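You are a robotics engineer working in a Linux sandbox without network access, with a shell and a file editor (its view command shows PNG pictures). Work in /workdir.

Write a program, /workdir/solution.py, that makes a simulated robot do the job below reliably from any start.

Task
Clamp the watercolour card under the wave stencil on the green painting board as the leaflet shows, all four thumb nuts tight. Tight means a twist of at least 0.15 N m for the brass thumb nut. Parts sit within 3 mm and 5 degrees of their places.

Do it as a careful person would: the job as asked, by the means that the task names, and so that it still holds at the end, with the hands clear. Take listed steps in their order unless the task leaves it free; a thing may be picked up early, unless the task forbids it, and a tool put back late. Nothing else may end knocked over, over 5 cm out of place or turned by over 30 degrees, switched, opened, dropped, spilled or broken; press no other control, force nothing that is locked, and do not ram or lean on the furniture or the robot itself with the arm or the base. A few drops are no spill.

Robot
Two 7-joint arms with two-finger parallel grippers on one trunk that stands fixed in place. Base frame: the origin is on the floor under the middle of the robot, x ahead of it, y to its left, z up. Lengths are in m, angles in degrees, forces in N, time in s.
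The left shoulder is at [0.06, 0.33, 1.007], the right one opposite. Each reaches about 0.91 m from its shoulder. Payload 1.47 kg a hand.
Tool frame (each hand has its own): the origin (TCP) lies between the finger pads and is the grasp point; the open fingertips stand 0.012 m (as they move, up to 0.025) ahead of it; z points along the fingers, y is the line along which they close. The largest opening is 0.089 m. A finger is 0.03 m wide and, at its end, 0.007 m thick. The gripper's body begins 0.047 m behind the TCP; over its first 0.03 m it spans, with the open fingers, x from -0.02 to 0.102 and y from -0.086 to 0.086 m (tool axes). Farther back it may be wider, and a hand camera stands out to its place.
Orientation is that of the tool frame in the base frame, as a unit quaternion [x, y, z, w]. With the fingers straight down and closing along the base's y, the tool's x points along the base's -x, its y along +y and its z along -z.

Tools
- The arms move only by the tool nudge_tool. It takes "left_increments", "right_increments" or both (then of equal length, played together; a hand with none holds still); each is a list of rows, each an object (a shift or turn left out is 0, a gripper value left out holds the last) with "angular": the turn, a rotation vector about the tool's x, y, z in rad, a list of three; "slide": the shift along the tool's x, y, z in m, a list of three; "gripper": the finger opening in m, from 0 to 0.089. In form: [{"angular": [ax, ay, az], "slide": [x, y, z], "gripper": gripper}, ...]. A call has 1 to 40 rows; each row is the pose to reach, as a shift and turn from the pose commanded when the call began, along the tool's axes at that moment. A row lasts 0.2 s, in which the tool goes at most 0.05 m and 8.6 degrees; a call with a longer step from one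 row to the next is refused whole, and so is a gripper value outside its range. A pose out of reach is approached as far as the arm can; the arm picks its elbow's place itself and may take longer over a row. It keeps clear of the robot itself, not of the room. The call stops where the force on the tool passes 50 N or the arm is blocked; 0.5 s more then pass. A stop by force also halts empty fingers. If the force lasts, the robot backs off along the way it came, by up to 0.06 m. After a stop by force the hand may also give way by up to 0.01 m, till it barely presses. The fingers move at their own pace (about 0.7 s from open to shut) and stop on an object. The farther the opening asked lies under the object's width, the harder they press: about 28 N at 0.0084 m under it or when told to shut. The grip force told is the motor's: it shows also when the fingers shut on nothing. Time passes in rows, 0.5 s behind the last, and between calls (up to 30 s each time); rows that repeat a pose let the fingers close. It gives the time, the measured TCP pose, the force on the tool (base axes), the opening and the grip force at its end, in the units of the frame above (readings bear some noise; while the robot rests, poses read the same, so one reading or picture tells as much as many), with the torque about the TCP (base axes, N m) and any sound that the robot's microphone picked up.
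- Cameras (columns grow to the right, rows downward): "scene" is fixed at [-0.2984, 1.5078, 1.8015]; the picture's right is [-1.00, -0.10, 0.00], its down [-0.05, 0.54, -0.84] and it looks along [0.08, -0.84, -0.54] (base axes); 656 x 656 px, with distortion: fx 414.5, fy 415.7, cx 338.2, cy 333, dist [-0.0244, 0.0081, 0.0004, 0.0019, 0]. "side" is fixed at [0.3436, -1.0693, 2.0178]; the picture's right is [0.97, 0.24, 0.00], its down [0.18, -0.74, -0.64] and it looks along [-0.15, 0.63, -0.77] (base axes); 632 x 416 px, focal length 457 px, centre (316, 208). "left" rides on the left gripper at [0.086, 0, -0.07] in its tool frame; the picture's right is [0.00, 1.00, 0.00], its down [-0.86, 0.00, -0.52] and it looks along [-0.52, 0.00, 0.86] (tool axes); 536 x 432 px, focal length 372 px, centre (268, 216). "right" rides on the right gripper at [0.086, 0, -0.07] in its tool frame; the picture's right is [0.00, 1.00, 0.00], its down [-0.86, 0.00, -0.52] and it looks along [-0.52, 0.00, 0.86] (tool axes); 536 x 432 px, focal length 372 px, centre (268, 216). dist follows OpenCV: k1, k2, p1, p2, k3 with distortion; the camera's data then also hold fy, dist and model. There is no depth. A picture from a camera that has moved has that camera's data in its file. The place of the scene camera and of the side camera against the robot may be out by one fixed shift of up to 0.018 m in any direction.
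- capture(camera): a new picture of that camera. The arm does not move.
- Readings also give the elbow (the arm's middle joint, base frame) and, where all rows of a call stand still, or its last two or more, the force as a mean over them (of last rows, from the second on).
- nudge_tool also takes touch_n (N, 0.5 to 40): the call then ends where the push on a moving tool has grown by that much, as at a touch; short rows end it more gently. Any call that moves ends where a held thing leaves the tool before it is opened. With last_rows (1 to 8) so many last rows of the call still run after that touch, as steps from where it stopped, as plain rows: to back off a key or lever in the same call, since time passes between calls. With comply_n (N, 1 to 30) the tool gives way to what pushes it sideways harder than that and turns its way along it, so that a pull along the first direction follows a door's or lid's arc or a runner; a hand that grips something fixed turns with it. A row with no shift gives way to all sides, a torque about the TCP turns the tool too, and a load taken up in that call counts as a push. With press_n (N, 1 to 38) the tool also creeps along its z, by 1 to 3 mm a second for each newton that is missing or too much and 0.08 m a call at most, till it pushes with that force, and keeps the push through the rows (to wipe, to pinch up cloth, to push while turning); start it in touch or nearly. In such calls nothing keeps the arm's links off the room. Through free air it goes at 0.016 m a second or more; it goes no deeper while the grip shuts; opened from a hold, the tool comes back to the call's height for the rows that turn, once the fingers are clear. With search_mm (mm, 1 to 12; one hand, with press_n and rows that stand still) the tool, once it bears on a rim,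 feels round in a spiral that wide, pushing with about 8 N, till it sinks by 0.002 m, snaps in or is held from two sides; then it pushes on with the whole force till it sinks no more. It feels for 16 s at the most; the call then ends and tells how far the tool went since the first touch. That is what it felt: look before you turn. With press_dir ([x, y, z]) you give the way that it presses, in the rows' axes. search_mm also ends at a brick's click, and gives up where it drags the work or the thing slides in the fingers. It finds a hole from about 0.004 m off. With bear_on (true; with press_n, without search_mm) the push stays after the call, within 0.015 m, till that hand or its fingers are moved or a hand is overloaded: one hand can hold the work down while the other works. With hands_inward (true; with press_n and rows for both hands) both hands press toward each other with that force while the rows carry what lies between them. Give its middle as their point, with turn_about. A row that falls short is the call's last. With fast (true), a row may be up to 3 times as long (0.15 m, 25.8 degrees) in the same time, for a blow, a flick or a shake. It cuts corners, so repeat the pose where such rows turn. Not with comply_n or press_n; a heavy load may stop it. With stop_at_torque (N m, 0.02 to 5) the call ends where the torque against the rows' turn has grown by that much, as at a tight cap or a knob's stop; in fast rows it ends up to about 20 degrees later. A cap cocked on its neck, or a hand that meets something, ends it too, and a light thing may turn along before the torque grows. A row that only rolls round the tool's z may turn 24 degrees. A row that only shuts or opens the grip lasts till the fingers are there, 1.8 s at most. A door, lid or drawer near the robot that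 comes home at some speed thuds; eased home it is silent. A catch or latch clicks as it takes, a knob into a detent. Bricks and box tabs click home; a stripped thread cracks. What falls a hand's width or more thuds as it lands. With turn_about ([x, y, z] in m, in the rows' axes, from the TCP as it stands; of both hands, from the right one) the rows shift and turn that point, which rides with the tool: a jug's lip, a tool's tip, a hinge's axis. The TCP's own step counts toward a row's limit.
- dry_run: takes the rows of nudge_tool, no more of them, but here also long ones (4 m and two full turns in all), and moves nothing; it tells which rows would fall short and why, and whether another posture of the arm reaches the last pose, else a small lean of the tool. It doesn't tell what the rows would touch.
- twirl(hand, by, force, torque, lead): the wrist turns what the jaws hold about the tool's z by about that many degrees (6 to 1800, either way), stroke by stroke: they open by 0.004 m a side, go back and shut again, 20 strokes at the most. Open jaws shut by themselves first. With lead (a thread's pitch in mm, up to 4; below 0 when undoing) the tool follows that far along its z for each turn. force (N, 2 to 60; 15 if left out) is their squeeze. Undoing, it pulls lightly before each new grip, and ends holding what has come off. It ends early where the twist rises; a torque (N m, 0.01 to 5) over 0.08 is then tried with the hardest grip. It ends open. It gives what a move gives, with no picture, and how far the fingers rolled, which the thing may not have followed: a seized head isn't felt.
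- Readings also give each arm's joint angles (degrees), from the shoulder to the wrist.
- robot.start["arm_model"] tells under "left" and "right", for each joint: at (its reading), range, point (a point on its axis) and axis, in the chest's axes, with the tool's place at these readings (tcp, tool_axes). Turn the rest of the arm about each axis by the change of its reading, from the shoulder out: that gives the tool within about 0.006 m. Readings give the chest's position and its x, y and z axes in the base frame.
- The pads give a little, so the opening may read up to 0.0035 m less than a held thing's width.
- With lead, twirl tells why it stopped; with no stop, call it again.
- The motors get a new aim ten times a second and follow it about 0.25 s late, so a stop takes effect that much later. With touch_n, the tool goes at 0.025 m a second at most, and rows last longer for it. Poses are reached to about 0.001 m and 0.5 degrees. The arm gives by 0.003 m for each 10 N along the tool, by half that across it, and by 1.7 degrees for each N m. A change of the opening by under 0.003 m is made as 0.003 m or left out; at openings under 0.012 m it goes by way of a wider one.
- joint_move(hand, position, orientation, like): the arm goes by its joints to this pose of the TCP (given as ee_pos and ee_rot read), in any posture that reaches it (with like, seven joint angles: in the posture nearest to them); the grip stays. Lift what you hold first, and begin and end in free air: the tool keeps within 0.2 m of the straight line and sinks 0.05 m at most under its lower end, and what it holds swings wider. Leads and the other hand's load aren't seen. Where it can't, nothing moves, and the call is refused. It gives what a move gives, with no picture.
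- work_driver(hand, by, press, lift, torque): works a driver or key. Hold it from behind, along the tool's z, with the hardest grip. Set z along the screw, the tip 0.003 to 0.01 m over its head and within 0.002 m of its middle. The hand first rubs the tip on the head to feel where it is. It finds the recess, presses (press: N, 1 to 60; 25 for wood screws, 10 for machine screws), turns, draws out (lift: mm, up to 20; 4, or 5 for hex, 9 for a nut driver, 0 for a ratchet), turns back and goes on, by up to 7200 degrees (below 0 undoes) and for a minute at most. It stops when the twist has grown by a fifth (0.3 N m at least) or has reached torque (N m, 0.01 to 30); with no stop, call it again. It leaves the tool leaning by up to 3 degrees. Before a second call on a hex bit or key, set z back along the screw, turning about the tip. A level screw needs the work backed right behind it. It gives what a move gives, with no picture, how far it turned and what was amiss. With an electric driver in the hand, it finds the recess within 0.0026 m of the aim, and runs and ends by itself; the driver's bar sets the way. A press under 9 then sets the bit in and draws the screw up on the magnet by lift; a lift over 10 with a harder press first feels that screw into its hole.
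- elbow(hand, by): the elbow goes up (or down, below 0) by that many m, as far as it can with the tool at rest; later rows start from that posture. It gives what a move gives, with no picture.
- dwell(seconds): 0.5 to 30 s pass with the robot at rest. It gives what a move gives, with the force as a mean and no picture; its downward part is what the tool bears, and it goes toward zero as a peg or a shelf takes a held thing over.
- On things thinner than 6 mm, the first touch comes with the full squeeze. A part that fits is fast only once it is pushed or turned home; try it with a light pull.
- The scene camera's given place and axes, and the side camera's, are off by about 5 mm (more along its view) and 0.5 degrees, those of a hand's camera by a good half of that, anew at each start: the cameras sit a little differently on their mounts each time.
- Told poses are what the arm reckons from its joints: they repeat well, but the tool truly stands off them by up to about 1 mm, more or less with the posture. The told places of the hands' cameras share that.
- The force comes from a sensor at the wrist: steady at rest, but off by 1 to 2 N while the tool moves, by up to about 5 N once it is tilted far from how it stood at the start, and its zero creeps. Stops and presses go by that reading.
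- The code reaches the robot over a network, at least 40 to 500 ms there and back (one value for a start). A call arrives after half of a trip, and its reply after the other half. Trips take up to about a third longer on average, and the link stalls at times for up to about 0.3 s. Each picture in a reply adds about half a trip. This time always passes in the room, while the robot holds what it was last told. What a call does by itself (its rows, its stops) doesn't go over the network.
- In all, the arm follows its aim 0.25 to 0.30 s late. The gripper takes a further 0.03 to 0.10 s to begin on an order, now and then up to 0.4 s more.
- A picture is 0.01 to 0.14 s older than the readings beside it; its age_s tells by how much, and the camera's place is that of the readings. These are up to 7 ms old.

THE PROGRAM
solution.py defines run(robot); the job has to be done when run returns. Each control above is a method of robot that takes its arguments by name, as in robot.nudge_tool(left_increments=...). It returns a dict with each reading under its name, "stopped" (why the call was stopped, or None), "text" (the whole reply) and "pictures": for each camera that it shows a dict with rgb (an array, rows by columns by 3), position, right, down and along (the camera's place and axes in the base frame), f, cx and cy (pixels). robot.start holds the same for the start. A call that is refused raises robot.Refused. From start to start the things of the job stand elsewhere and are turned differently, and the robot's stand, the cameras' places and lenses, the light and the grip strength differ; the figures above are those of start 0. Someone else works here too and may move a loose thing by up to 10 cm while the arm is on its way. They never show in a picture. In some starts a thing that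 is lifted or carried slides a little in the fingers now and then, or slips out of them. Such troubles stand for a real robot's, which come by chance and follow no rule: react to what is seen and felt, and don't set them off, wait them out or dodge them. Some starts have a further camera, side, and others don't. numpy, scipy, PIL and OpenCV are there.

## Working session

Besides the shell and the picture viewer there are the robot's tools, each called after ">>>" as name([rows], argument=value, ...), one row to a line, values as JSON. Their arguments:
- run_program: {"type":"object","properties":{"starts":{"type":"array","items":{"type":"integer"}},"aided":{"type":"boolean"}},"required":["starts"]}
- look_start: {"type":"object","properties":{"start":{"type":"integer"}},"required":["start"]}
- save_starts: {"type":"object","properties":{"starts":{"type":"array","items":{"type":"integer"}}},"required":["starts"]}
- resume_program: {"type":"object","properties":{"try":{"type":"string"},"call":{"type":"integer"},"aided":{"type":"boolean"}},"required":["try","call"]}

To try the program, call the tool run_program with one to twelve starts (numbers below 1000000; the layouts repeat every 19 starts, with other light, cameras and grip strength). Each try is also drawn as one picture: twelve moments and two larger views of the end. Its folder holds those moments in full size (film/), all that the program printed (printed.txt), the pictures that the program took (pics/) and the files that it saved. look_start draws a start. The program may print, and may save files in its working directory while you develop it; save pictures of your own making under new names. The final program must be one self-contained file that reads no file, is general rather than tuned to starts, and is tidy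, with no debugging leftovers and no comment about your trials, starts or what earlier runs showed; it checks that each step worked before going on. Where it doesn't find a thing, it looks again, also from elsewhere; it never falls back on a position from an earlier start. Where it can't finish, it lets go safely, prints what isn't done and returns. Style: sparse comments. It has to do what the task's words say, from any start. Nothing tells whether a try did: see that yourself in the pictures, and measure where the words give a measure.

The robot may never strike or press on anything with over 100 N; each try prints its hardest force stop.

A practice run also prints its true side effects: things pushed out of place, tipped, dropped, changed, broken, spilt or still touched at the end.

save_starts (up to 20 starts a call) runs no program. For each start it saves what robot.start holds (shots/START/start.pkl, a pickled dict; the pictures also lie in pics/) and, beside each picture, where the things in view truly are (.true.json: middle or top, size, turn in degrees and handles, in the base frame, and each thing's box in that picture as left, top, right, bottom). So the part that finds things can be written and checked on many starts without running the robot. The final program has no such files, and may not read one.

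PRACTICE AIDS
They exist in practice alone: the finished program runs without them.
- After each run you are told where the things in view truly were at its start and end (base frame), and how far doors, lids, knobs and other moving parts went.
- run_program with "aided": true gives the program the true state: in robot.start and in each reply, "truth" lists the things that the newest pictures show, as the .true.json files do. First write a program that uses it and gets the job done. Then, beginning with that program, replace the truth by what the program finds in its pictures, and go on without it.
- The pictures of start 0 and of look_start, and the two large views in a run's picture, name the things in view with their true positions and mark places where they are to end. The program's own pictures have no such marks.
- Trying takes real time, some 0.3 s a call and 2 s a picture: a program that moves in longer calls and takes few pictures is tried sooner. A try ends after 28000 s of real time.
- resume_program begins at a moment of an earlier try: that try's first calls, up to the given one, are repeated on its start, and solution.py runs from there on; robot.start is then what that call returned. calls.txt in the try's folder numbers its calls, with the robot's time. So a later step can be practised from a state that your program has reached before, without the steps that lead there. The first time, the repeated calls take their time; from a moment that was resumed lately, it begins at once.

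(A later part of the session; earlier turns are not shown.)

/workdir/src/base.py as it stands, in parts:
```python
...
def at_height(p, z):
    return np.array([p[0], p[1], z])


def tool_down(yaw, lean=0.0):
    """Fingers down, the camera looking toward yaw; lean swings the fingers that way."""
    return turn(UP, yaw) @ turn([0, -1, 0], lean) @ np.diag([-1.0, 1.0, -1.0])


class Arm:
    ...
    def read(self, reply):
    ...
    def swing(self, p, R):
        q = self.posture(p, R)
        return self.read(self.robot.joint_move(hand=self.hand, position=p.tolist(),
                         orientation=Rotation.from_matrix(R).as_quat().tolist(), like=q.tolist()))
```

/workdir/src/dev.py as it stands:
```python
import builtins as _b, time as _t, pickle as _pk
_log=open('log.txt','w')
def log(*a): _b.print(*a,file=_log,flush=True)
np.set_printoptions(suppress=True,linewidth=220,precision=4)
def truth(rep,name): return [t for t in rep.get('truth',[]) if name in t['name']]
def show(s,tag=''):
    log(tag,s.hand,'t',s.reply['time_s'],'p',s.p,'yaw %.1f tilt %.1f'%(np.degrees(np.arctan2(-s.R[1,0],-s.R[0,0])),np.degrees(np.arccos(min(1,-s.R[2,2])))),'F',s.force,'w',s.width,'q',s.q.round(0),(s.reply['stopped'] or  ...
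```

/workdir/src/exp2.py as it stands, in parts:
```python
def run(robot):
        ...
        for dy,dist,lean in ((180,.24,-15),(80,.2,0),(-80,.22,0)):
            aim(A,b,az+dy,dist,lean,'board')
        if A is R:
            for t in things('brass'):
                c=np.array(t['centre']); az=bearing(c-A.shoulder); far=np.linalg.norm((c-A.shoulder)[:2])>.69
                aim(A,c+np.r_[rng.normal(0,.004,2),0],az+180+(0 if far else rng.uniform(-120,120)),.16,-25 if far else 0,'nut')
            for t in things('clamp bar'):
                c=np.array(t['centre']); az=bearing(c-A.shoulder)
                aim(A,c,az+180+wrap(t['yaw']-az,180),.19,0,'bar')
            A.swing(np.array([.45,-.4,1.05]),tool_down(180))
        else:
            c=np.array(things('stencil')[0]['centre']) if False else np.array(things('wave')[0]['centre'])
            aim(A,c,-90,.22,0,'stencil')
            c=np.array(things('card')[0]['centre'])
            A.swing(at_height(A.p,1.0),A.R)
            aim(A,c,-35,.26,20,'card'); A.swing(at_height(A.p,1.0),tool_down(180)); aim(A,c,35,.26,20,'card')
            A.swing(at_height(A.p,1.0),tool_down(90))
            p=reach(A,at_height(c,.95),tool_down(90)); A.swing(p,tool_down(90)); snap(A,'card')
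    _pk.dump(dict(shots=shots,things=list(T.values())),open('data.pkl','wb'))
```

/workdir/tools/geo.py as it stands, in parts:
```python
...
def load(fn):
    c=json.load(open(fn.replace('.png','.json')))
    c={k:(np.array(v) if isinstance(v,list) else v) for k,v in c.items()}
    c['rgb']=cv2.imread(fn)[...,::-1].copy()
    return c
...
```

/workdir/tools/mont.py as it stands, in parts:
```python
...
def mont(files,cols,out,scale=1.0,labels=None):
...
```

View /workdir/view/a.png

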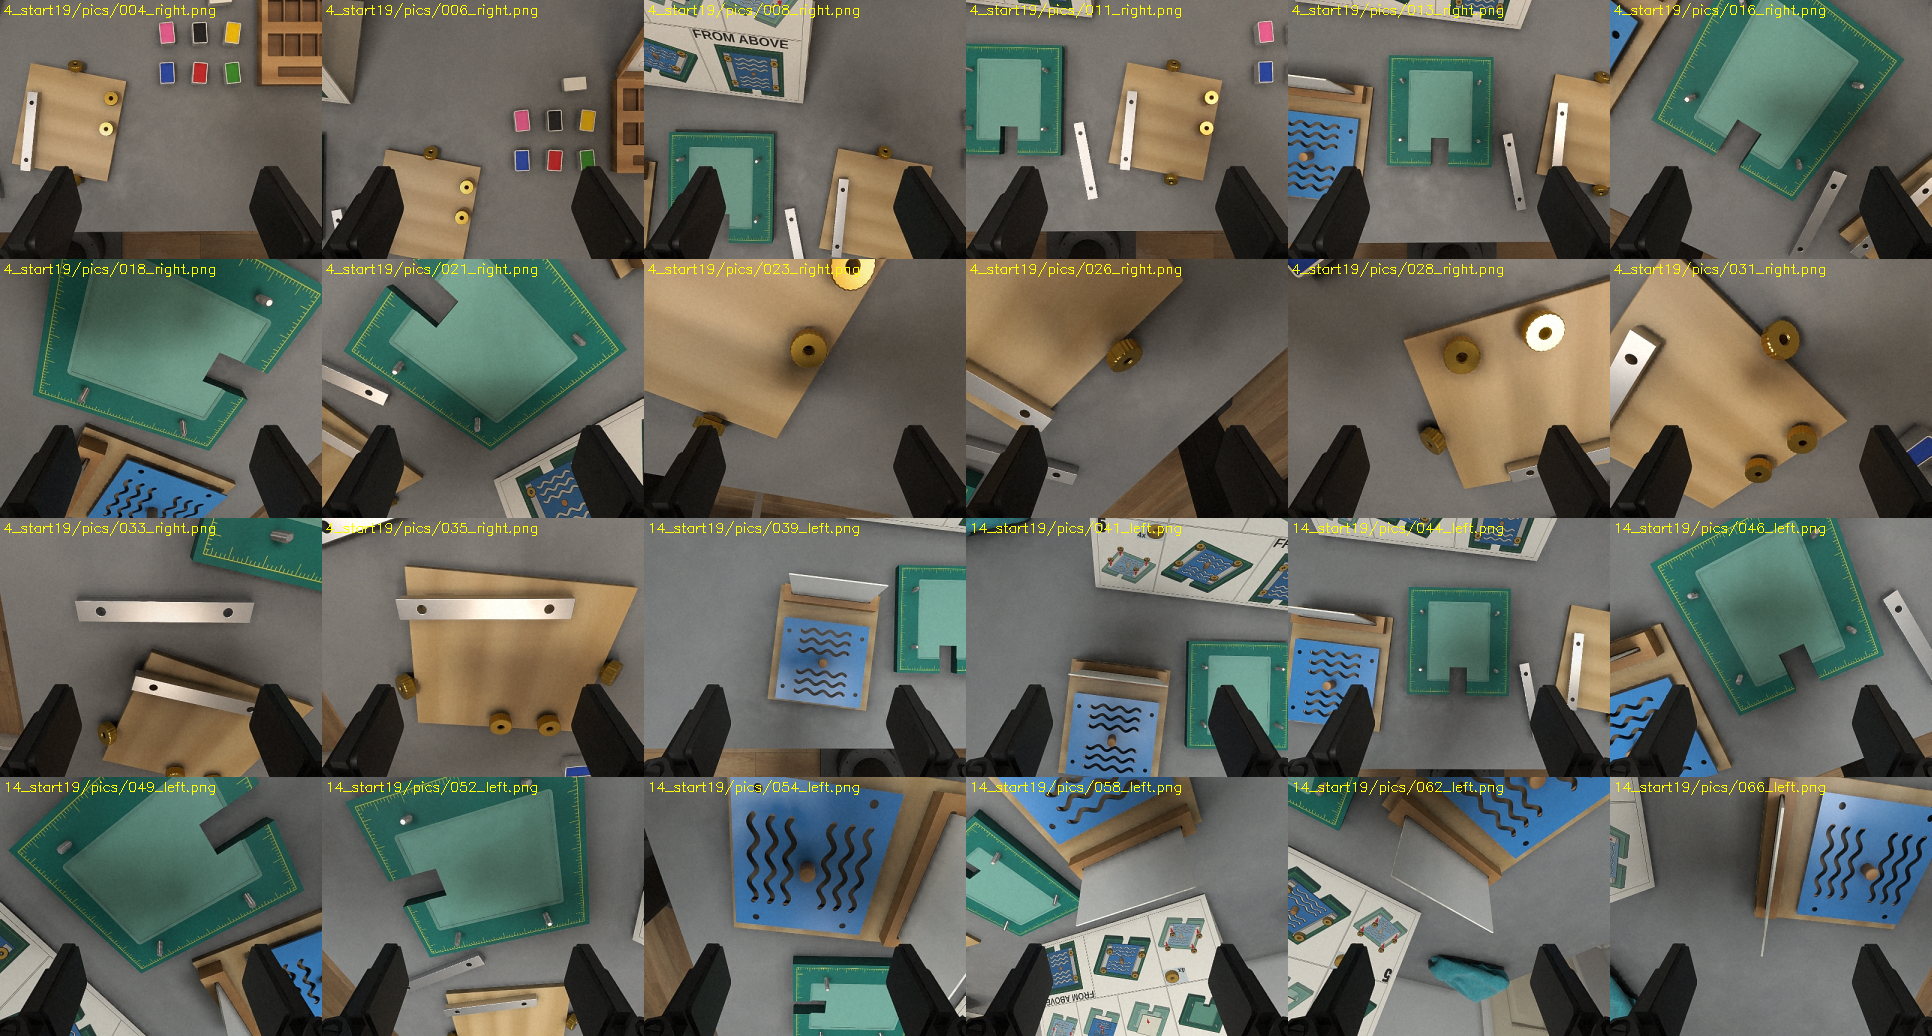

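```bash
cd /workdir; sed -i "s/wrap(t\['yaw'\]-az,180),.19/wrap(t['yaw']+90-az,180),.19/" src/exp2.py; cat src/base.py src/dev.py src/exp2.py > solution.py
```

```text
(no output)
```

>>> run_program(starts=[21,22,23,24,25,26,27,28,29,30,31,32], aided=true)

```text
start 21: the program ran to its end; ended at 85 s after 53 calls; force stops 0; side effects: none; picture: runs/015_start21/film.png
truly, at the start (base frame, m): green painting board middle [0.544, -0.026, 0.759], turned -52.0 degrees; stiff watercolour card middle [0.694, 0.225, 0.806], turned -180.0 degrees; wave stencil middle [0.572, 0.225, 0.767], turned -90.0 degrees; clamp bar middle [0.6, -0.199, 0.753], turned -90.0 degrees; clamp bar middle [0.634, -0.245, 0.753], turned 81.0 degrees; brass thumb nut middle [0.668, -0.38, 0.747], turned -89.0 degrees; brass thumb nut middle [0.509, -0.279, 0.755], turned -146.0 degrees; brass thumb nut middle [0.511, -0.364, 0.749], turned -72.0 degrees; brass thumb nut middle [0.827, -0.263, 0.747], turned -34.0 degrees; stencil rest middle [0.6, 0.225, 0.754], turned -90.0 degrees; clamp board middle [0.6, -0.265, 0.744], turned -90.0 degrees; painting board leaflet middle [0.878, 0.104, 0.873], turned -86.0 degrees
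truly, at the end (base frame, m): green painting board middle [0.544, -0.026, 0.759], turned -52.0 degrees; stiff watercolour card middle [0.694, 0.225, 0.806], turned -180.0 degrees; wave stencil middle [0.572, 0.225, 0.767], turned -90.0 degrees; clamp bar middle [0.6, -0.199, 0.753], turned -90.0 degrees; clamp bar middle [0.634, -0.245, 0.753], turned 81.0 degrees; brass thumb nut middle [0.668, -0.38, 0.747], turned -89.0 degrees; brass thumb nut middle [0.509, -0.279, 0.755], turned -146.0 degrees; brass thumb nut middle [0.511, -0.364, 0.749], turned -72.0 degrees; brass thumb nut middle [0.827, -0.263, 0.747], turned -34.0 degrees; stencil rest middle [0.6, 0.225, 0.754], turned -90.0 degrees; painting board leaflet middle [0.878, 0.104, 0.873], turned -86.0 degrees; clamp board middle [0.6, -0.265, 0.744], turned -90.0 degrees; large blue pan middle [0.697, -0.482, 0.748], turned -88.0 degrees; large red pan middle [0.697, -0.542, 0.748], turned -94.0 degrees; large green pan middle [0.697, -0.602, 0.748], turned -84.0 degrees; large pink pan middle [0.77, -0.482, 0.748], turned -84.0 degrees

start 22: the program ran to its end; ended at 86 s after 53 calls; force stops 0; side effects: none; picture: runs/015_start22/film.png
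truly, at the start (base frame, m): green painting board middle [0.674, 0.096, 0.759], turned -10.0 degrees; stiff watercolour card middle [0.744, 0.325, 0.806], turned -180.0 degrees; wave stencil middle [0.622, 0.325, 0.767], turned -90.0 degrees; clamp bar middle [0.679, -0.125, 0.753], turned -102.0 degrees; clamp bar middle [0.668, -0.176, 0.753], turned -102.0 degrees; brass thumb nut middle [0.712, -0.272, 0.755], turned -59.0 degrees; brass thumb nut middle [0.534, -0.268, 0.747], turned 12.0 degrees; brass thumb nut middle [0.564, -0.166, 0.749], turned 147.0 degrees; brass thumb nut middle [0.73, -0.056, 0.747], turned 74.0 degrees; clamp board middle [0.665, -0.189, 0.744], turned -102.0 degrees; stencil rest middle [0.65, 0.325, 0.754], turned -90.0 degrees
truly, at the end (base frame, m): green painting board middle [0.674, 0.096, 0.759], turned -10.0 degrees; stiff watercolour card middle [0.744, 0.325, 0.806], turned -180.0 degrees; wave stencil middle [0.622, 0.325, 0.767], turned -90.0 degrees; clamp bar middle [0.679, -0.125, 0.753], turned -102.0 degrees; clamp bar middle [0.668, -0.176, 0.753], turned -102.0 degrees; brass thumb nut middle [0.712, -0.272, 0.755], turned -59.0 degrees; brass thumb nut middle [0.534, -0.268, 0.747], turned 12.0 degrees; brass thumb nut middle [0.564, -0.166, 0.749], turned 147.0 degrees; brass thumb nut middle [0.73, -0.056, 0.747], turned 74.0 degrees; stencil rest middle [0.65, 0.325, 0.754], turned -90.0 degrees; large blue pan middle [0.747, -0.382, 0.748], turned -88.0 degrees; large red pan middle [0.747, -0.442, 0.748], turned -94.0 degrees; painting board leaflet middle [0.951, -0.029, 0.873], turned -88.0 degrees; clamp board middle [0.665, -0.189, 0.744], turned -102.0 degrees; large green pan middle [0.747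, -0.502, 0.748], turned -84.0 degrees

start 23: the program ran to its end; ended at 94 s after 53 calls; force stops 0; side effects: none; picture: runs/015_start23/film.png
truly, at the start (base frame, m): green painting board middle [0.572, 0.101, 0.759], turned 94.0 degrees; stiff watercolour card middle [0.694, 0.325, 0.806], turned -180.0 degrees; wave stencil middle [0.572, 0.325, 0.767], turned -90.0 degrees; clamp bar middle [0.554, -0.12, 0.753], turned -86.0 degrees; clamp bar middle [0.557, -0.172, 0.753], turned -86.0 degrees; brass thumb nut middle [0.612, -0.046, 0.747], turned -86.0 degrees; brass thumb nut middle [0.627, -0.27, 0.755], turned 9.0 degrees; brass thumb nut middle [0.563, -0.05, 0.747], turned -47.0 degrees; brass thumb nut middle [0.721, -0.264, 0.747], turned 45.0 degrees; clamp board middle [0.558, -0.186, 0.744], turned -86.0 degrees; stencil rest middle [0.6, 0.325, 0.754], turned -90.0 degrees; large blue pan middle [0.697, -0.382, 0.748], turned -88.0 degrees; large red pan middle [0.697, -0.442, 0.748], turned -94.0 degrees
truly, at the end (base frame, m): green painting board middle [0.572, 0.101, 0.759], turned 94.0 degrees; stiff watercolour card middle [0.694, 0.325, 0.806], turned -180.0 degrees; wave stencil middle [0.572, 0.325, 0.767], turned -90.0 degrees; clamp bar middle [0.554, -0.12, 0.753], turned -86.0 degrees; clamp bar middle [0.557, -0.172, 0.753], turned -86.0 degrees; brass thumb nut middle [0.612, -0.046, 0.747], turned -86.0 degrees; brass thumb nut middle [0.627, -0.27, 0.755], turned 9.0 degrees; brass thumb nut middle [0.563, -0.05, 0.747], turned -47.0 degrees; brass thumb nut middle [0.721, -0.264, 0.747], turned 45.0 degrees; stencil rest middle [0.6, 0.325, 0.754], turned -90.0 degrees; painting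 board leaflet middle [0.897, 0.212, 0.873], turned -78.0 degrees; clamp board middle [0.558, -0.186, 0.744], turned -86.0 degrees; large blue pan middle [0.697, -0.382, 0.748], turned -88.0 degrees; large red pan middle [0.697, -0.442, 0.748], turned -94.0 degrees; large green pan middle [0.697, -0.502, 0.748], turned -84.0 degrees; large pink pan middle [0.77, -0.382, 0.748], turned -84.0 degrees

start 24: the program crashed; ended at 74 s after 50 calls; force stops 0; side effects: none; picture: runs/015_start24/film.png
truly, at the start (base frame, m): green painting board middle [0.703, -0.055, 0.759], turned -98.0 degrees; stiff watercolour card middle [0.763, 0.167, 0.806], turned 177.0 degrees; wave stencil middle [0.641, 0.173, 0.767], turned -93.0 degrees; clamp bar middle [0.607, -0.21, 0.75], turned 71.0 degrees; clamp bar middle [0.536, -0.339, 0.745], turned -174.0 degrees; brass thumb nut middle [0.588, -0.43, 0.747], turned -87.0 degrees; brass thumb nut middle [0.635, -0.292, 0.755], turned -11.0 degrees; brass thumb nut middle [0.654, -0.431, 0.747], turned 50.0 degrees; brass thumb nut middle [0.741, -0.247, 0.755], turned 44.0 degrees; clamp board middle [0.65, -0.315, 0.744], turned -90.0 degrees; large blue pan middle [0.747, -0.532, 0.748], turned -88.0 degrees
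truly, at the end (base frame, m): green painting board middle [0.703, -0.055, 0.759], turned -98.0 degrees; stiff watercolour card middle [0.763, 0.167, 0.806], turned 177.0 degrees; wave stencil middle [0.641, 0.173, 0.767], turned -93.0 degrees; clamp bar middle [0.607, -0.21, 0.75], turned 71.0 degrees; clamp bar middle [0.536, -0.339, 0.745], turned -174.0 degrees; brass thumb nut middle [0.588, -0.43, 0.747], turned -87.0 degrees; brass thumb nut middle [0.635, -0.292, 0.755], turned -11.0 degrees; brass thumb nut middle [0.654, -0.431, 0.747], turned 50.0 degrees; brass thumb nut middle [0.741, -0.247, 0.755], turned 44.0 degrees; stencil rest middle [0.669, 0.172, 0.754], turned -93.0 degrees; clamp board middle [0.65, -0.315, 0.744], turned -90.0 degrees; painting board leaflet middle [0.979, -0.103, 0.873], turned -104.0 degrees; large blue pan middle [0.747, -0.532, 0.748], turned -88.0 degrees
Traceback (most recent call last):
  File "solution.py", line 166, in run
    A.swing(at_height(A.p,1.0),tool_down(90))
    ~~~~~~~^^^^^^^^^^^^^^^^^^^^^^^^^^^^^^^^^^
  File "solution.py", line 118, in swing
    orientation=Rotation.from_matrix(R).as_quat().tolist(), like=q.tolist()))
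                                                                 ^^^^^^^^
AttributeError: 'NoneType' object has no attribute 'tolist'

start 25: the program ran to its end; ended at 86 s after 53 calls; force stops 0; side effects: none; picture: runs/015_start25/film.png
truly, at the start (base frame, m): green painting board middle [0.591, 0.041, 0.759], turned -91.0 degrees; stiff watercolour card middle [0.674, 0.262, 0.806], turned 173.0 degrees; wave stencil middle [0.553, 0.277, 0.767], turned -97.0 degrees; clamp bar middle [0.497, -0.118, 0.749], turned -77.0 degrees; clamp bar middle [0.6, -0.201, 0.753], turned -90.0 degrees; brass thumb nut middle [0.485, -0.23, 0.747], turned -138.0 degrees; brass thumb nut middle [0.639, -0.102, 0.747], turned -124.0 degrees; brass thumb nut middle [0.644, -0.253, 0.755], turned -22.0 degrees; brass thumb nut middle [0.763, -0.169, 0.747], turned -62.0 degrees; clamp board middle [0.6, -0.215, 0.744], turned -90.0 degrees; large blue pan middle [0.697, -0.432, 0.748], turned -88.0 degrees; large red pan middle [0.697, -0.492, 0.748], turned -94.0 degrees; large pink pan middle [0.77, -0.432, 0.748], turned -84.0 degrees; stencil rest middle [0.581, 0.273, 0.754], turned -97.0 degrees; large black pan middle [0.77, -0.492, 0.748], turned -87.0 degrees; large green pan middle [0.697, -0.552, 0.748], turned -84.0 degrees
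truly, at the end (base frame, m): green painting board middle [0.591, 0.041, 0.759], turned -91.0 degrees; stiff watercolour card middle [0.674, 0.262, 0.806], turned 173.0 degrees; wave stencil middle [0.553, 0.277, 0.767], turned -97.0 degrees; clamp bar middle [0.497, -0.118, 0.749], turned -77.0 degrees; clamp bar middle [0.6, -0.201, 0.753], turned -90.0 degrees; brass thumb nut middle [0.485, -0.23, 0.747], turned -138.0 degrees; brass thumb nut middle [0.639, -0.102, 0.747], turned -124.0 degrees; brass thumb nut middle [0.644, -0.253, 0.755], turned -22.0 degrees; brass thumb nut middle [0.763, -0.169, 0.747], turned -62.0 degrees; stencil rest middle [0.581, 0.273, 0.754], turned -97.0 degrees; painting board leaflet middle [0.931, 0.118, 0.873], turned -97.0 degrees; clamp board middle [0.6, -0.215, 0.744], turned -90.0 degrees; large red pan middle [0.697, -0.492, 0.748], turned -94.0 degrees; large green pan middle [0.697, -0.552, 0.748], turned -84.0 degrees; large black pan middle [0.77, -0.492, 0.748], turned -87.0 degrees

start 26: the program crashed; ended at 85 s after 47 calls; force stops 0; side effects: none; picture: runs/015_start26/film.png
truly, at the start (base frame, m): green painting board middle [0.684, -0.023, 0.759], turned 152.0 degrees; stiff watercolour card middle [0.794, 0.225, 0.806], turned -180.0 degrees; wave stencil middle [0.672, 0.225, 0.767], turned -90.0 degrees; clamp bar middle [0.757, -0.327, 0.753], turned 2.0 degrees; clamp bar middle [0.582, -0.367, 0.745], turned -180.0 degrees; brass thumb nut middle [0.657, -0.379, 0.751], turned -63.0 degrees; brass thumb nut middle [0.709, -0.293, 0.755], turned 163.0 degrees; brass thumb nut middle [0.586, -0.255, 0.747], turned -125.0 degrees; brass thumb nut middle [0.807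, -0.207, 0.749], turned -24.0 degrees; stencil rest middle [0.7, 0.225, 0.754], turned -90.0 degrees; clamp board middle [0.705, -0.281, 0.744], turned -88.0 degrees
truly, at the end (base frame, m): green painting board middle [0.684, -0.023, 0.759], turned 152.0 degrees; stiff watercolour card middle [0.794, 0.225, 0.806], turned -180.0 degrees; wave stencil middle [0.672, 0.225, 0.767], turned -90.0 degrees; clamp bar middle [0.757, -0.327, 0.753], turned 2.0 degrees; clamp bar middle [0.582, -0.367, 0.745], turned -180.0 degrees; brass thumb nut middle [0.657, -0.379, 0.751], turned -63.0 degrees; brass thumb nut middle [0.709, -0.293, 0.755], turned 163.0 degrees; brass thumb nut middle [0.586, -0.255, 0.747], turned -125.0 degrees; brass thumb nut middle [0.807, -0.207, 0.749], turned -24.0 degrees; stencil rest middle [0.7, 0.225, 0.754], turned -90.0 degrees; clamp board middle [0.705, -0.281, 0.744], turned -88.0 degrees
Traceback (most recent call last):
  File "solution.py", line 165, in run
    aim(A,c,-35,.26,20,'card'); A.swing(at_height(A.p,1.0),tool_down(180)); aim(A,c,35,.26,20,'card')
                                ~~~~~~~^^^^^^^^^^^^^^^^^^^^^^^^^^^^^^^^^^^
  File "solution.py", line 118, in swing
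    orientation=Rotation.from_matrix(R).as_quat().tolist(), like=q.tolist()))
                                                                 ^^^^^^^^
AttributeError: 'NoneType' object has no attribute 'tolist'

start 27: the program ran to its end; ended at 94 s after 53 calls; force stops 0; side effects: none; picture: runs/015_start27/film.png
truly, at the start (base frame, m): green painting board middle [0.512, 0.056, 0.759], turned 177.0 degrees; stiff watercolour card middle [0.694, 0.275, 0.806], turned -180.0 degrees; wave stencil middle [0.572, 0.275, 0.767], turned -90.0 degrees; clamp bar middle [0.6, -0.149, 0.753], turned -90.0 degrees; clamp bar middle [0.666, -0.248, 0.753], turned 180.0 degrees; brass thumb nut middle [0.483, -0.16, 0.747], turned -97.0 degrees; brass thumb nut middle [0.602, -0.314, 0.749], turned -15.0 degrees; brass thumb nut middle [0.505, -0.333, 0.747], turned 179.0 degrees; brass thumb nut middle [0.781, -0.236, 0.747], turned 2.0 degrees; stencil rest middle [0.6, 0.275, 0.754], turned -90.0 degrees; clamp board middle [0.6, -0.215, 0.744], turned -90.0 degrees; large blue pan middle [0.697, -0.432, 0.748], turned -88.0 degrees; large red pan middle [0.697, -0.492, 0.748], turned -94.0 degrees
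truly, at the end (base frame, m): green painting board middle [0.512, 0.056, 0.759], turned 177.0 degrees; stiff watercolour card middle [0.694, 0.275, 0.806], turned -180.0 degrees; wave stencil middle [0.572, 0.275, 0.767], turned -90.0 degrees; clamp bar middle [0.6, -0.149, 0.753], turned -90.0 degrees; clamp bar middle [0.666, -0.248, 0.753], turned 180.0 degrees; brass thumb nut middle [0.483, -0.16, 0.747], turned -97.0 degrees; brass thumb nut middle [0.602, -0.314, 0.749], turned -15.0 degrees; brass thumb nut middle [0.505, -0.333, 0.747], turned 179.0 degrees; brass thumb nut middle [0.781, -0.236, 0.747], turned 2.0 degrees; stencil rest middle [0.6, 0.275, 0.754], turned -90.0 degrees; clamp board middle [0.6, -0.215, 0.744], turned -90.0 degrees; large blue pan middle [0.697, -0.432, 0.748], turned -88.0 degrees; large red pan middle [0.697, -0.492, 0.748], turned -94.0 degrees; large green pan middle [0.697, -0.552, 0.748], turned -84.0 degrees; large pink pan middle [0.77, -0.432, 0.748], turned -84.0 degrees; large black pan middle [0.77, -0.492, 0.748], turned -87.0 degrees

start 28: the program ran to its end; ended at 76 s after 53 calls; force stops 0; side effects: none; picture: runs/015_start28/film.png
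truly, at the start (base frame, m): green painting board middle [0.549, 0.023, 0.759], turned -115.0 degrees; stiff watercolour card middle [0.677, 0.27, 0.806], turned 177.0 degrees; wave stencil middle [0.555, 0.277, 0.767], turned -93.0 degrees; clamp bar middle [0.6, -0.149, 0.753], turned -90.0 degrees; clamp bar middle [0.6, -0.201, 0.753], turned -90.0 degrees; brass thumb nut middle [0.542, -0.334, 0.747], turned -119.0 degrees; brass thumb nut middle [0.632, -0.331, 0.747], turned 72.0 degrees; brass thumb nut middle [0.499, -0.269, 0.751], turned 63.0 degrees; brass thumb nut middle [0.762, -0.149, 0.747], turned 4.0 degrees; clamp board middle [0.6, -0.215, 0.744], turned -90.0 degrees; large blue pan middle [0.697, -0.432, 0.748], turned -88.0 degrees; large pink pan middle [0.77, -0.432, 0.748], turned -84.0 degrees; large red pan middle [0.697, -0.492, 0.748], turned -94.0 degrees; stencil rest middle [0.583, 0.275, 0.754], turned -93.0 degrees; large black pan middle [0.77, -0.492, 0.748], turned -87.0 degrees; large green pan middle [0.697, -0.552, 0.748], turned -84.0 degrees
truly, at the end (base frame, m): green painting board middle [0.549, 0.023, 0.759], turned -115.0 degrees; stiff watercolour card middle [0.677, 0.27, 0.806], turned 177.0 degrees; wave stencil middle [0.555, 0.277, 0.767], turned -93.0 degrees; clamp bar middle [0.6, -0.149, 0.753], turned -90.0 degrees; clamp bar middle [0.6, -0.201, 0.753], turned -90.0 degrees; brass thumb nut middle [0.542, -0.334, 0.747], turned -119.0 degrees; brass thumb nut middle [0.632, -0.331, 0.747], turned 72.0 degrees; brass thumb nut middle [0.499, -0.269, 0.751], turned 63.0 degrees; brass thumb nut middle [0.762, -0.149, 0.747], turned 4.0 degrees; stencil rest middle [0.583, 0.275, 0.754], turned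 -93.0 degrees; painting board leaflet middle [0.94, 0.029, 0.873], turned -99.0 degrees; clamp board middle [0.6, -0.215, 0.744], turned -90.0 degrees; large blue pan middle [0.697, -0.432, 0.748], turned -88.0 degrees; large red pan middle [0.697, -0.492, 0.748], turned -94.0 degrees; large green pan middle [0.697, -0.552, 0.748], turned -84.0 degrees; large pink pan middle [0.77, -0.432, 0.748], turned -84.0 degrees

start 29: the program ran to its end; ended at 102 s after 53 calls; force stops 0; side effects: none; picture: runs/015_start29/film.png
truly, at the start (base frame, m): green painting board middle [0.611, 0.028, 0.759], turned 123.0 degrees; stiff watercolour card middle [0.686, 0.274, 0.806], turned 180.0 degrees; wave stencil middle [0.564, 0.275, 0.767], turned -90.0 degrees; clamp bar middle [0.587, -0.146, 0.753], turned -90.0 degrees; clamp bar middle [0.514, -0.195, 0.753], turned -88.0 degrees; brass thumb nut middle [0.499, -0.293, 0.755], turned 156.0 degrees; brass thumb nut middle [0.637, -0.197, 0.755], turned 63.0 degrees; brass thumb nut middle [0.666, -0.34, 0.747], turned 106.0 degrees; brass thumb nut middle [0.846, -0.253, 0.747], turned 17.0 degrees; clamp board middle [0.587, -0.212, 0.744], turned -90.0 degrees; stencil rest middle [0.592, 0.274, 0.754], turned -90.0 degrees
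truly, at the end (base frame, m): green painting board middle [0.611, 0.028, 0.759], turned 123.0 degrees; stiff watercolour card middle [0.686, 0.274, 0.806], turned 180.0 degrees; wave stencil middle [0.564, 0.275, 0.767], turned -90.0 degrees; clamp bar middle [0.587, -0.146, 0.753], turned -90.0 degrees; clamp bar middle [0.514, -0.195, 0.753], turned -88.0 degrees; brass thumb nut middle [0.499, -0.293, 0.755], turned 156.0 degrees; brass thumb nut middle [0.637, -0.197, 0.755], turned 63.0 degrees; brass thumb nut middle [0.666, -0.34, 0.747], turned 106.0 degrees; brass thumb nut middle [0.846, -0.253, 0.747], turned 17.0 degrees; stencil rest middle [0.592, 0.274, 0.754], turned -90.0 degrees; painting board leaflet middle [0.941, 0.133, 0.873], turned -73.0 degrees; clamp board middle [0.587, -0.212, 0.744], turned -90.0 degrees; large blue pan middle [0.697, -0.432, 0.748], turned -88.0 degrees; large red pan middle [0.697, -0.492, 0.748], turned -94.0 degrees; large green pan middle [0.697, -0.552, 0.748], turned -84.0 degrees; large pink pan middle [0.77, -0.432, 0.748], turned -84.0 degrees

start 30: the program ran to its end; ended at 86 s after 53 calls; force stops 0; side effects: none; picture: runs/015_start30/film.png
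truly, at the start (base frame, m): green painting board middle [0.647, 0.122, 0.759], turned 90.0 degrees; stiff watercolour card middle [0.687, 0.366, 0.806], turned -172.0 degrees; wave stencil middle [0.566, 0.349, 0.767], turned -82.0 degrees; clamp bar middle [0.481, -0.119, 0.745], turned 174.0 degrees; clamp bar middle [0.631, -0.09, 0.753], turned -63.0 degrees; brass thumb nut middle [0.563, -0.229, 0.747], turned -25.0 degrees; brass thumb nut middle [0.658, -0.234, 0.747], turned 99.0 degrees; brass thumb nut middle [0.566, -0.171, 0.755], turned 118.0 degrees; brass thumb nut middle [0.746, -0.059, 0.747], turned -21.0 degrees; stencil rest middle [0.594, 0.353, 0.754], turned -82.0 degrees; clamp board middle [0.609, -0.117, 0.744], turned -90.0 degrees; large blue pan middle [0.697, -0.332, 0.748], turned -88.0 degrees
truly, at the end (base frame, m): green painting board middle [0.647, 0.122, 0.759], turned 90.0 degrees; stiff watercolour card middle [0.687, 0.366, 0.806], turned -172.0 degrees; wave stencil middle [0.566, 0.349, 0.767], turned -82.0 degrees; clamp bar middle [0.481, -0.119, 0.745], turned 174.0 degrees; clamp bar middle [0.631, -0.09, 0.753], turned -63.0 degrees; brass thumb nut middle [0.563, -0.229, 0.747], turned -25.0 degrees; brass thumb nut middle [0.658, -0.234, 0.747], turned 99.0 degrees; brass thumb nut middle [0.566, -0.171, 0.755], turned 118.0 degrees; brass thumb nut middle [0.746, -0.059, 0.747], turned -21.0 degrees; stencil rest middle [0.594, 0.353, 0.754], turned -82.0 degrees; large red pan middle [0.697, -0.392, 0.748], turned -94.0 degrees; large green pan middle [0.697, -0.452, 0.748], turned -84.0 degrees; large blue pan middle [0.697, -0.332, 0.748], turned -88.0 degrees; painting board leaflet middle [0.921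, 0.048, 0.873], turned -80.0 degrees; large black pan middle [0.77, -0.392, 0.748], turned -87.0 degrees; large yellow pan middle [0.77, -0.452, 0.748], turned -97.0 degrees

start 31: the program ran to its end; ended at 75 s after 53 calls; force stops 0; side effects: none; picture: runs/015_start31/film.png
truly, at the start (base frame, m): green painting board middle [0.642, 0.032, 0.759], turned -84.0 degrees; stiff watercolour card middle [0.711, 0.255, 0.806], turned 175.0 degrees; wave stencil middle [0.59, 0.266, 0.767], turned -95.0 degrees; clamp bar middle [0.481, -0.135, 0.751], turned 99.0 degrees; clamp bar middle [0.652, -0.118, 0.751], turned 105.0 degrees; brass thumb nut middle [0.634, -0.225, 0.755], turned -177.0 degrees; brass thumb nut middle [0.623, -0.295, 0.755], turned -101.0 degrees; brass thumb nut middle [0.514, -0.333, 0.747], turned 22.0 degrees; brass thumb nut middle [0.75, -0.24, 0.747], turned 55.0 degrees; clamp board middle [0.6, -0.215, 0.744], turned -90.0 degrees; large blue pan middle [0.697, -0.432, 0.748], turned -88.0 degrees; large pink pan middle [0.77, -0.432, 0.748], turned -84.0 degrees; large red pan middle [0.697, -0.492, 0.748], turned -94.0 degrees; stencil rest middle [0.618, 0.263, 0.754], turned -95.0 degrees; large black pan middle [0.77, -0.492, 0.748], turned -87.0 degrees; large green pan middle [0.697, -0.552, 0.748], turned -84.0 degrees
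truly, at the end (base frame, m): green painting board middle [0.642, 0.032, 0.759], turned -84.0 degrees; stiff watercolour card middle [0.711, 0.255, 0.806], turned 175.0 degrees; wave stencil middle [0.59, 0.266, 0.767], turned -95.0 degrees; clamp bar middle [0.481, -0.135, 0.751], turned 99.0 degrees; clamp bar middle [0.652, -0.118, 0.751], turned 105.0 degrees; brass thumb nut middle [0.634, -0.225, 0.755], turned -177.0 degrees; brass thumb nut middle [0.623, -0.295, 0.755], turned -101.0 degrees; brass thumb nut middle [0.514, -0.333, 0.747], turned 22.0 degrees; brass thumb nut middle [0.75, -0.24, 0.747], turned 55.0 degrees; stencil rest middle [0.618, 0.263, 0.754], turned -95.0 degrees; painting board leaflet middle [0.938, 0.125, 0.873], turned -88.0 degrees; clamp board middle [0.6, -0.215, 0.744], turned -90.0 degrees; large blue pan middle [0.697, -0.432, 0.748], turned -88.0 degrees

start 32: the program ran to its end; ended at 73 s after 53 calls; force stops 0; side effects: none; picture: runs/015_start32/film.png
truly, at the start (base frame, m): green painting board middle [0.531, -0.005, 0.759], turned -76.0 degrees; stiff watercolour card middle [0.694, 0.225, 0.806], turned -180.0 degrees; wave stencil middle [0.572, 0.225, 0.767], turned -90.0 degrees; clamp bar middle [0.592, -0.177, 0.753], turned -61.0 degrees; clamp bar middle [0.481, -0.252, 0.751], turned 84.0 degrees; brass thumb nut middle [0.641, -0.333, 0.755], turned 69.0 degrees; brass thumb nut middle [0.558, -0.375, 0.747], turned 169.0 degrees; brass thumb nut middle [0.633, -0.384, 0.747], turned -121.0 degrees; brass thumb nut middle [0.714, -0.301, 0.747], turned 102.0 degrees; stencil rest middle [0.6, 0.225, 0.754], turned -90.0 degrees; clamp board middle [0.6, -0.265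, 0.744], turned -90.0 degrees
truly, at the end (base frame, m): green painting board middle [0.531, -0.005, 0.759], turned -76.0 degrees; stiff watercolour card middle [0.694, 0.225, 0.806], turned -180.0 degrees; wave stencil middle [0.572, 0.225, 0.767], turned -90.0 degrees; clamp bar middle [0.592, -0.177, 0.753], turned -61.0 degrees; clamp bar middle [0.481, -0.252, 0.751], turned 84.0 degrees; brass thumb nut middle [0.641, -0.333, 0.755], turned 69.0 degrees; brass thumb nut middle [0.558, -0.375, 0.747], turned 169.0 degrees; brass thumb nut middle [0.633, -0.384, 0.747], turned -121.0 degrees; brass thumb nut middle [0.714, -0.301, 0.747], turned 102.0 degrees; stencil rest middle [0.6, 0.225, 0.754], turned -90.0 degrees; painting board leaflet middle [0.905, 0.087, 0.873], turned -97.0 degrees; clamp board middle [0.6, -0.265, 0.744], turned -90.0 degrees; large blue pan middle [0.697, -0.482, 0.748], turned -88.0 degrees; large red pan middle [0.697, -0.542, 0.748], turned -94.0 degrees; large green pan middle [0.697, -0.602, 0.748], turned -84.0 degrees; large pink pan middle [0.77, -0.482, 0.748], turned -84.0 degrees
```

```bash
cd /workdir; cat runs/015*/log.txt
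```

```text
(no output)
```

```bash
cd /workdir; python3 - <<'EOF'
s=open('src/exp2.py').read()
s=s.replace("A.swing(at_height(A.p,1.0),A.R)","A.swing(np.array([.55,.25,1.0]),tool_down(-90))").replace("A.swing(at_height(A.p,1.0),tool_down(180))","A.swing(np.array([.55,.25,1.0]),tool_down(180))").replace("A.swing(at_height(A.p,1.0),tool_down(90))","A.swing(np.array([.55,.25,1.0]),tool_down(90))")
open('src/exp2.py','w').write(s)
EOF
cat src/base.py src/dev.py src/exp2.py > solution.py
```

```text
(no output)
```

>>> run_program(starts=[33,34,35,36,37,43,45], aided=true)

```text
start 33: the program ran to its end; ended at 92 s after 53 calls; force stops 0; side effects: none; picture: runs/016_start33/film.png
truly, at the start (base frame, m): green painting board middle [0.654, 0.038, 0.759], turned -96.0 degrees; stiff watercolour card middle [0.701, 0.276, 0.806], turned -179.0 degrees; wave stencil middle [0.579, 0.275, 0.767], turned -89.0 degrees; clamp bar middle [0.595, -0.177, 0.753], turned -93.0 degrees; clamp bar middle [0.501, -0.283, 0.753], turned -159.0 degrees; brass thumb nut middle [0.594, -0.328, 0.755], turned 126.0 degrees; brass thumb nut middle [0.59, -0.109, 0.747], turned 0.0 degrees; brass thumb nut middle [0.621, -0.276, 0.755], turned 60.0 degrees; brass thumb nut middle [0.691, -0.276, 0.751], turned 2.0 degrees; stencil rest middle [0.607, 0.275, 0.754], turned -89.0 degrees; clamp board middle [0.591, -0.243, 0.744], turned -93.0 degrees
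truly, at the end (base frame, m): green painting board middle [0.654, 0.038, 0.759], turned -96.0 degrees; stiff watercolour card middle [0.701, 0.276, 0.806], turned -179.0 degrees; wave stencil middle [0.579, 0.275, 0.767], turned -89.0 degrees; clamp bar middle [0.595, -0.177, 0.753], turned -93.0 degrees; clamp bar middle [0.501, -0.283, 0.753], turned -159.0 degrees; brass thumb nut middle [0.594, -0.328, 0.755], turned 126.0 degrees; brass thumb nut middle [0.59, -0.109, 0.747], turned 0.0 degrees; brass thumb nut middle [0.621, -0.276, 0.755], turned 60.0 degrees; brass thumb nut middle [0.691, -0.276, 0.751], turned 2.0 degrees; stencil rest middle [0.607, 0.275, 0.754], turned -89.0 degrees; painting board leaflet middle [0.949, 0.125, 0.873], turned -89.0 degrees; clamp board middle [0.591, -0.243, 0.744], turned -93.0 degrees; large blue pan middle [0.697, -0.432, 0.748], turned -88.0 degrees; large red pan middle [0.697, -0.492, 0.748], turned -94.0 degrees; large green pan middle [0.697, -0.552, 0.748], turned -84.0 degrees; large pink pan middle [0.77, -0.432, 0.748], turned -84.0 degrees

start 34: the program ran to its end; ended at 75 s after 53 calls; force stops 0; side effects: none; picture: runs/016_start34/film.png
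truly, at the start (base frame, m): green painting board middle [0.652, 0.026, 0.759], turned -85.0 degrees; stiff watercolour card middle [0.703, 0.252, 0.806], turned 173.0 degrees; wave stencil middle [0.582, 0.267, 0.767], turned -97.0 degrees; clamp bar middle [0.641, -0.33, 0.745], turned 93.0 degrees; clamp bar middle [0.494, -0.166, 0.751], turned 151.0 degrees; brass thumb nut middle [0.624, -0.268, 0.755], turned 74.0 degrees; brass thumb nut middle [0.665, -0.192, 0.755], turned 128.0 degrees; brass thumb nut middle [0.613, -0.119, 0.752], turned 1.0 degrees; brass thumb nut middle [0.739, -0.163, 0.747], turned -138.0 degrees; stencil rest middle [0.61, 0.263, 0.754], turned -97.0 degrees; clamp board middle [0.6, -0.215, 0.744], turned -90.0 degrees
truly, at the end (base frame, m): green painting board middle [0.652, 0.026, 0.759], turned -85.0 degrees; stiff watercolour card middle [0.703, 0.252, 0.806], turned 173.0 degrees; wave stencil middle [0.582, 0.267, 0.767], turned -97.0 degrees; clamp bar middle [0.641, -0.33, 0.745], turned 93.0 degrees; clamp bar middle [0.494, -0.166, 0.751], turned 151.0 degrees; brass thumb nut middle [0.624, -0.268, 0.755], turned 74.0 degrees; brass thumb nut middle [0.665, -0.192, 0.755], turned 128.0 degrees; brass thumb nut middle [0.613, -0.119, 0.752], turned 1.0 degrees; brass thumb nut middle [0.739, -0.163, 0.747], turned -138.0 degrees; stencil rest middle [0.61, 0.263, 0.754], turned -97.0 degrees; painting board leaflet middle [0.935, 0.01, 0.873], turned -106.0 degrees; clamp board middle [0.6, -0.215, 0.744], turned -90.0 degrees; large blue pan middle [0.697, -0.432, 0.748], turned -88.0 degrees; large red pan middle [0.697, -0.492, 0.748], turned -94.0 degrees; large green pan middle [0.697, -0.552, 0.748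], turned -84.0 degrees; large pink pan middle [0.77, -0.432, 0.748], turned -84.0 degrees

start 35: the program ran to its end; ended at 95 s after 53 calls; force stops 0; side effects: none; picture: runs/016_start35/film.png
truly, at the start (base frame, m): green painting board middle [0.539, 0.029, 0.759], turned 5.0 degrees; stiff watercolour card middle [0.706, 0.261, 0.806], turned -180.0 degrees; wave stencil middle [0.584, 0.261, 0.767], turned -90.0 degrees; clamp bar middle [0.55, -0.209, 0.753], turned 2.0 degrees; clamp bar middle [0.668, -0.212, 0.753], turned -97.0 degrees; brass thumb nut middle [0.483, -0.17, 0.747], turned 131.0 degrees; brass thumb nut middle [0.616, -0.28, 0.755], turned 58.0 degrees; brass thumb nut middle [0.487, -0.234, 0.747], turned -100.0 degrees; brass thumb nut middle [0.706, -0.095, 0.747], turned 17.0 degrees; stencil rest middle [0.612, 0.261, 0.754], turned -90.0 degrees; clamp board middle [0.614, -0.223, 0.744], turned -88.0 degrees
truly, at the end (base frame, m): green painting board middle [0.539, 0.029, 0.759], turned 5.0 degrees; stiff watercolour card middle [0.706, 0.261, 0.806], turned -180.0 degrees; wave stencil middle [0.584, 0.261, 0.767], turned -90.0 degrees; clamp bar middle [0.55, -0.209, 0.753], turned 2.0 degrees; clamp bar middle [0.668, -0.212, 0.753], turned -97.0 degrees; brass thumb nut middle [0.483, -0.17, 0.747], turned 131.0 degrees; brass thumb nut middle [0.616, -0.28, 0.755], turned 58.0 degrees; brass thumb nut middle [0.487, -0.234, 0.747], turned -100.0 degrees; brass thumb nut middle [0.706, -0.095, 0.747], turned 17.0 degrees; stencil rest middle [0.612, 0.261, 0.754], turned -90.0 degrees; painting board leaflet middle [0.933, 0.037, 0.873], turned -70.0 degrees; clamp board middle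 [0.614, -0.223, 0.744], turned -88.0 degrees; large blue pan middle [0.697, -0.432, 0.748], turned -88.0 degrees; large red pan middle [0.697, -0.492, 0.748], turned -94.0 degrees; large green pan middle [0.697, -0.552, 0.748], turned -84.0 degrees; large pink pan middle [0.77, -0.432, 0.748], turned -84.0 degrees

start 36: the program ran to its end; ended at 86 s after 53 calls; force stops 0; side effects: none; picture: runs/016_start36/film.png
truly, at the start (base frame, m): green painting board middle [0.662, 0.095, 0.759], turned 95.0 degrees; stiff watercolour card middle [0.717, 0.314, 0.806], turned -178.0 degrees; wave stencil middle [0.595, 0.311, 0.767], turned -88.0 degrees; clamp bar middle [0.538, -0.08, 0.749], turned -84.0 degrees; clamp bar middle [0.67, -0.263, 0.753], turned -84.0 degrees; brass thumb nut middle [0.553, -0.154, 0.755], turned -31.0 degrees; brass thumb nut middle [0.664, -0.202, 0.755], turned -159.0 degrees; brass thumb nut middle [0.486, -0.156, 0.747], turned -83.0 degrees; brass thumb nut middle [0.761, -0.198, 0.747], turned 98.0 degrees; clamp board middle [0.618, -0.178, 0.744], turned -90.0 degrees; stencil rest middle [0.623, 0.312, 0.754], turned -88.0 degrees; large blue pan middle [0.697, -0.382, 0.748], turned -88.0 degrees
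truly, at the end (base frame, m): green painting board middle [0.662, 0.095, 0.759], turned 95.0 degrees; stiff watercolour card middle [0.717, 0.314, 0.806], turned -178.0 degrees; wave stencil middle [0.595, 0.311, 0.767], turned -88.0 degrees; clamp bar middle [0.538, -0.08, 0.749], turned -84.0 degrees; clamp bar middle [0.67, -0.263, 0.753], turned -84.0 degrees; brass thumb nut middle [0.553, -0.154, 0.755], turned -31.0 degrees; brass thumb nut middle [0.664, -0.202, 0.755], turned -159.0 degrees; brass thumb nut middle [0.486, -0.156, 0.747], turned -83.0 degrees; brass thumb nut middle [0.761, -0.198, 0.747], turned 98.0 degrees; stencil rest middle [0.623, 0.312, 0.754], turned -88.0 degrees; large blue pan middle [0.697, -0.382, 0.748], turned -88.0 degrees; large red pan middle [0.697, -0.442, 0.748], turned -94.0 degrees; large green pan middle [0.697, -0.502, 0.748], turned -84.0 degrees; clamp board middle [0.618, -0.178, 0.744], turned -90.0 degrees; painting board leaflet middle [0.917, -0.036, 0.873], turned -82.0 degrees; large pink pan middle [0.77, -0.382, 0.748], turned -84.0 degrees

start 37: the program ran to its end; ended at 90 s after 53 calls; force stops 0; side effects: none; picture: runs/016_start37/film.png
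truly, at the start (base frame, m): green painting board middle [0.647, -0.022, 0.759], turned -94.0 degrees; stiff watercolour card middle [0.688, 0.204, 0.806], turned 168.0 degrees; wave stencil middle [0.569, 0.229, 0.767], turned -102.0 degrees; clamp bar middle [0.552, -0.15, 0.745], turned 90.0 degrees; clamp bar middle [0.512, -0.325, 0.753], turned 94.0 degrees; brass thumb nut middle [0.627, -0.365, 0.751], turned 21.0 degrees; brass thumb nut middle [0.593, -0.213, 0.755], turned 155.0 degrees; brass thumb nut middle [0.502, -0.195, 0.755], turned -178.0 degrees; brass thumb nut middle [0.755, -0.366, 0.747], turned 148.0 degrees; stencil rest middle [0.596, 0.223, 0.754], turned -102.0 degrees; clamp board middle [0.595, -0.267, 0.744], turned -90.0 degrees
truly, at the end (base frame, m): green painting board middle [0.647, -0.022, 0.759], turned -94.0 degrees; stiff watercolour card middle [0.688, 0.204, 0.806], turned 168.0 degrees; wave stencil middle [0.569, 0.229, 0.767], turned -102.0 degrees; clamp bar middle [0.552, -0.15, 0.745], turned 90.0 degrees; clamp bar middle [0.512, -0.325, 0.753], turned 94.0 degrees; brass thumb nut middle [0.627, -0.365, 0.751], turned 21.0 degrees; brass thumb nut middle [0.593, -0.213, 0.755], turned 155.0 degrees; brass thumb nut middle [0.502, -0.195, 0.755], turned -178.0 degrees; brass thumb nut middle [0.755, -0.366, 0.747], turned 148.0 degrees; stencil rest middle [0.596, 0.223, 0.754], turned -102.0 degrees; painting board leaflet middle [0.949, 0.029, 0.873], turned -85.0 degrees; clamp board middle [0.595, -0.267, 0.744], turned -90.0 degrees; large blue pan middle [0.697, -0.482, 0.748], turned -88.0 degrees; large red pan middle [0.697, -0.542, 0.748], turned -94.0 degrees; large green pan middle [0.697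, -0.602, 0.748], turned -84.0 degrees; large pink pan middle [0.77, -0.482, 0.748], turned -84.0 degrees

start 43: the program ran to its end; ended at 79 s after 53 calls; force stops 0; side effects: none; picture: runs/016_start43/film.png
truly, at the start (base frame, m): green painting board middle [0.703, -0.054, 0.759], turned -98.0 degrees; stiff watercolour card middle [0.763, 0.168, 0.806], turned 177.0 degrees; wave stencil middle [0.641, 0.173, 0.767], turned -93.0 degrees; clamp bar middle [0.607, -0.209, 0.75], turned 71.0 degrees; clamp bar middle [0.536, -0.339, 0.745], turned -174.0 degrees; brass thumb nut middle [0.588, -0.43, 0.747], turned -87.0 degrees; brass thumb nut middle [0.635, -0.292, 0.755], turned -11.0 degrees; brass thumb nut middle [0.654, -0.431, 0.747], turned 50.0 degrees; brass thumb nut middle [0.741, -0.247, 0.755], turned 44.0 degrees; stencil rest middle [0.669, 0.172, 0.754], turned -93.0 degrees; clamp board middle [0.65, -0.315, 0.744], turned -90.0 degrees
truly, at the end (base frame, m): green painting board middle [0.703, -0.054, 0.759], turned -98.0 degrees; stiff watercolour card middle [0.763, 0.168, 0.806], turned 177.0 degrees; wave stencil middle [0.641, 0.173, 0.767], turned -93.0 degrees; clamp bar middle [0.607, -0.209, 0.75], turned 71.0 degrees; clamp bar middle [0.536, -0.339, 0.745], turned -174.0 degrees; brass thumb nut middle [0.588, -0.43, 0.747], turned -87.0 degrees; brass thumb nut middle [0.635, -0.292, 0.755], turned -11.0 degrees; brass thumb nut middle [0.654, -0.431, 0.747], turned 50.0 degrees; brass thumb nut middle [0.741, -0.247, 0.755], turned 44.0 degrees; stencil rest middle [0.669, 0.172, 0.754], turned -93.0 degrees; clamp board middle [0.65, -0.315, 0.744], turned -90.0 degrees; painting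 board leaflet middle [0.979, -0.103, 0.873], turned -104.0 degrees; large blue pan middle [0.747, -0.532, 0.748], turned -88.0 degrees

start 45: the program ran to its end; ended at 81 s after 53 calls; force stops 0; side effects: none; picture: runs/016_start45/film.png
truly, at the start (base frame, m): green painting board middle [0.684, -0.023, 0.759], turned 152.0 degrees; stiff watercolour card middle [0.794, 0.225, 0.806], turned -180.0 degrees; wave stencil middle [0.672, 0.225, 0.767], turned -90.0 degrees; clamp bar middle [0.757, -0.327, 0.753], turned 2.0 degrees; clamp bar middle [0.582, -0.367, 0.745], turned -180.0 degrees; brass thumb nut middle [0.657, -0.379, 0.751], turned -63.0 degrees; brass thumb nut middle [0.709, -0.293, 0.755], turned 163.0 degrees; brass thumb nut middle [0.586, -0.255, 0.747], turned -125.0 degrees; brass thumb nut middle [0.807, -0.207, 0.749], turned -24.0 degrees; stencil rest middle [0.7, 0.225, 0.754], turned -90.0 degrees
truly, at the end (base frame, m): green painting board middle [0.684, -0.023, 0.759], turned 152.0 degrees; stiff watercolour card middle [0.794, 0.225, 0.806], turned -180.0 degrees; wave stencil middle [0.672, 0.225, 0.767], turned -90.0 degrees; clamp bar middle [0.757, -0.327, 0.753], turned 2.0 degrees; clamp bar middle [0.582, -0.367, 0.745], turned -180.0 degrees; brass thumb nut middle [0.657, -0.379, 0.751], turned -63.0 degrees; brass thumb nut middle [0.709, -0.293, 0.755], turned 163.0 degrees; brass thumb nut middle [0.586, -0.255, 0.747], turned -125.0 degrees; brass thumb nut middle [0.807, -0.207, 0.749], turned -24.0 degrees; stencil rest middle [0.7, 0.225, 0.754], turned -90.0 degrees; clamp board middle [0.705, -0.281, 0.744], turned -88.0 degrees
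```

```bash
cd /workdir; ls runs/01[456]*/data.pkl | wc -l; cat > tools/ds.py <<'EOF'
import pickle,glob,re,numpy as np,sys
sys.path.insert(0,'/workdir/tools')
def files(): return sorted(glob.glob('/workdir/runs/01[456]_*/data.pkl'),key=lambda f:int(re.findall(r'start(\d+)',f)[0])%19)
def each(sel=None):
    for f in files():
        n=int(re.findall(r'start(\d+)',f)[0])
        if sel and n%19 not in sel: continue
        d=pickle.load(open(f,'rb')); d['n']=n%19
        T=[]
        for t in d['things']:
            if not any(u['name']==t['name'] and np.linalg.norm(np.subtract(u['centre'],t['centre']))<.005 for u in T): T.append(t)
        d['things']=T; d['of']=lambda k,T=T:[t for t in T if k in t['name']]
        yield d
EOF
python3 - <<'EOF'
import sys; sys.path.insert(0,'/workdir/tools')
from ds import *; from mont import mont
ims=[];l=[]
for d in each():
    ims.append(d['shots'][3]['pic']['rgb'][...,::-1].copy()); l.append(str(d['n']))
mont(ims,5,'/workdir/view/a.png',0.72,l)
EOF
```

```text
19
```

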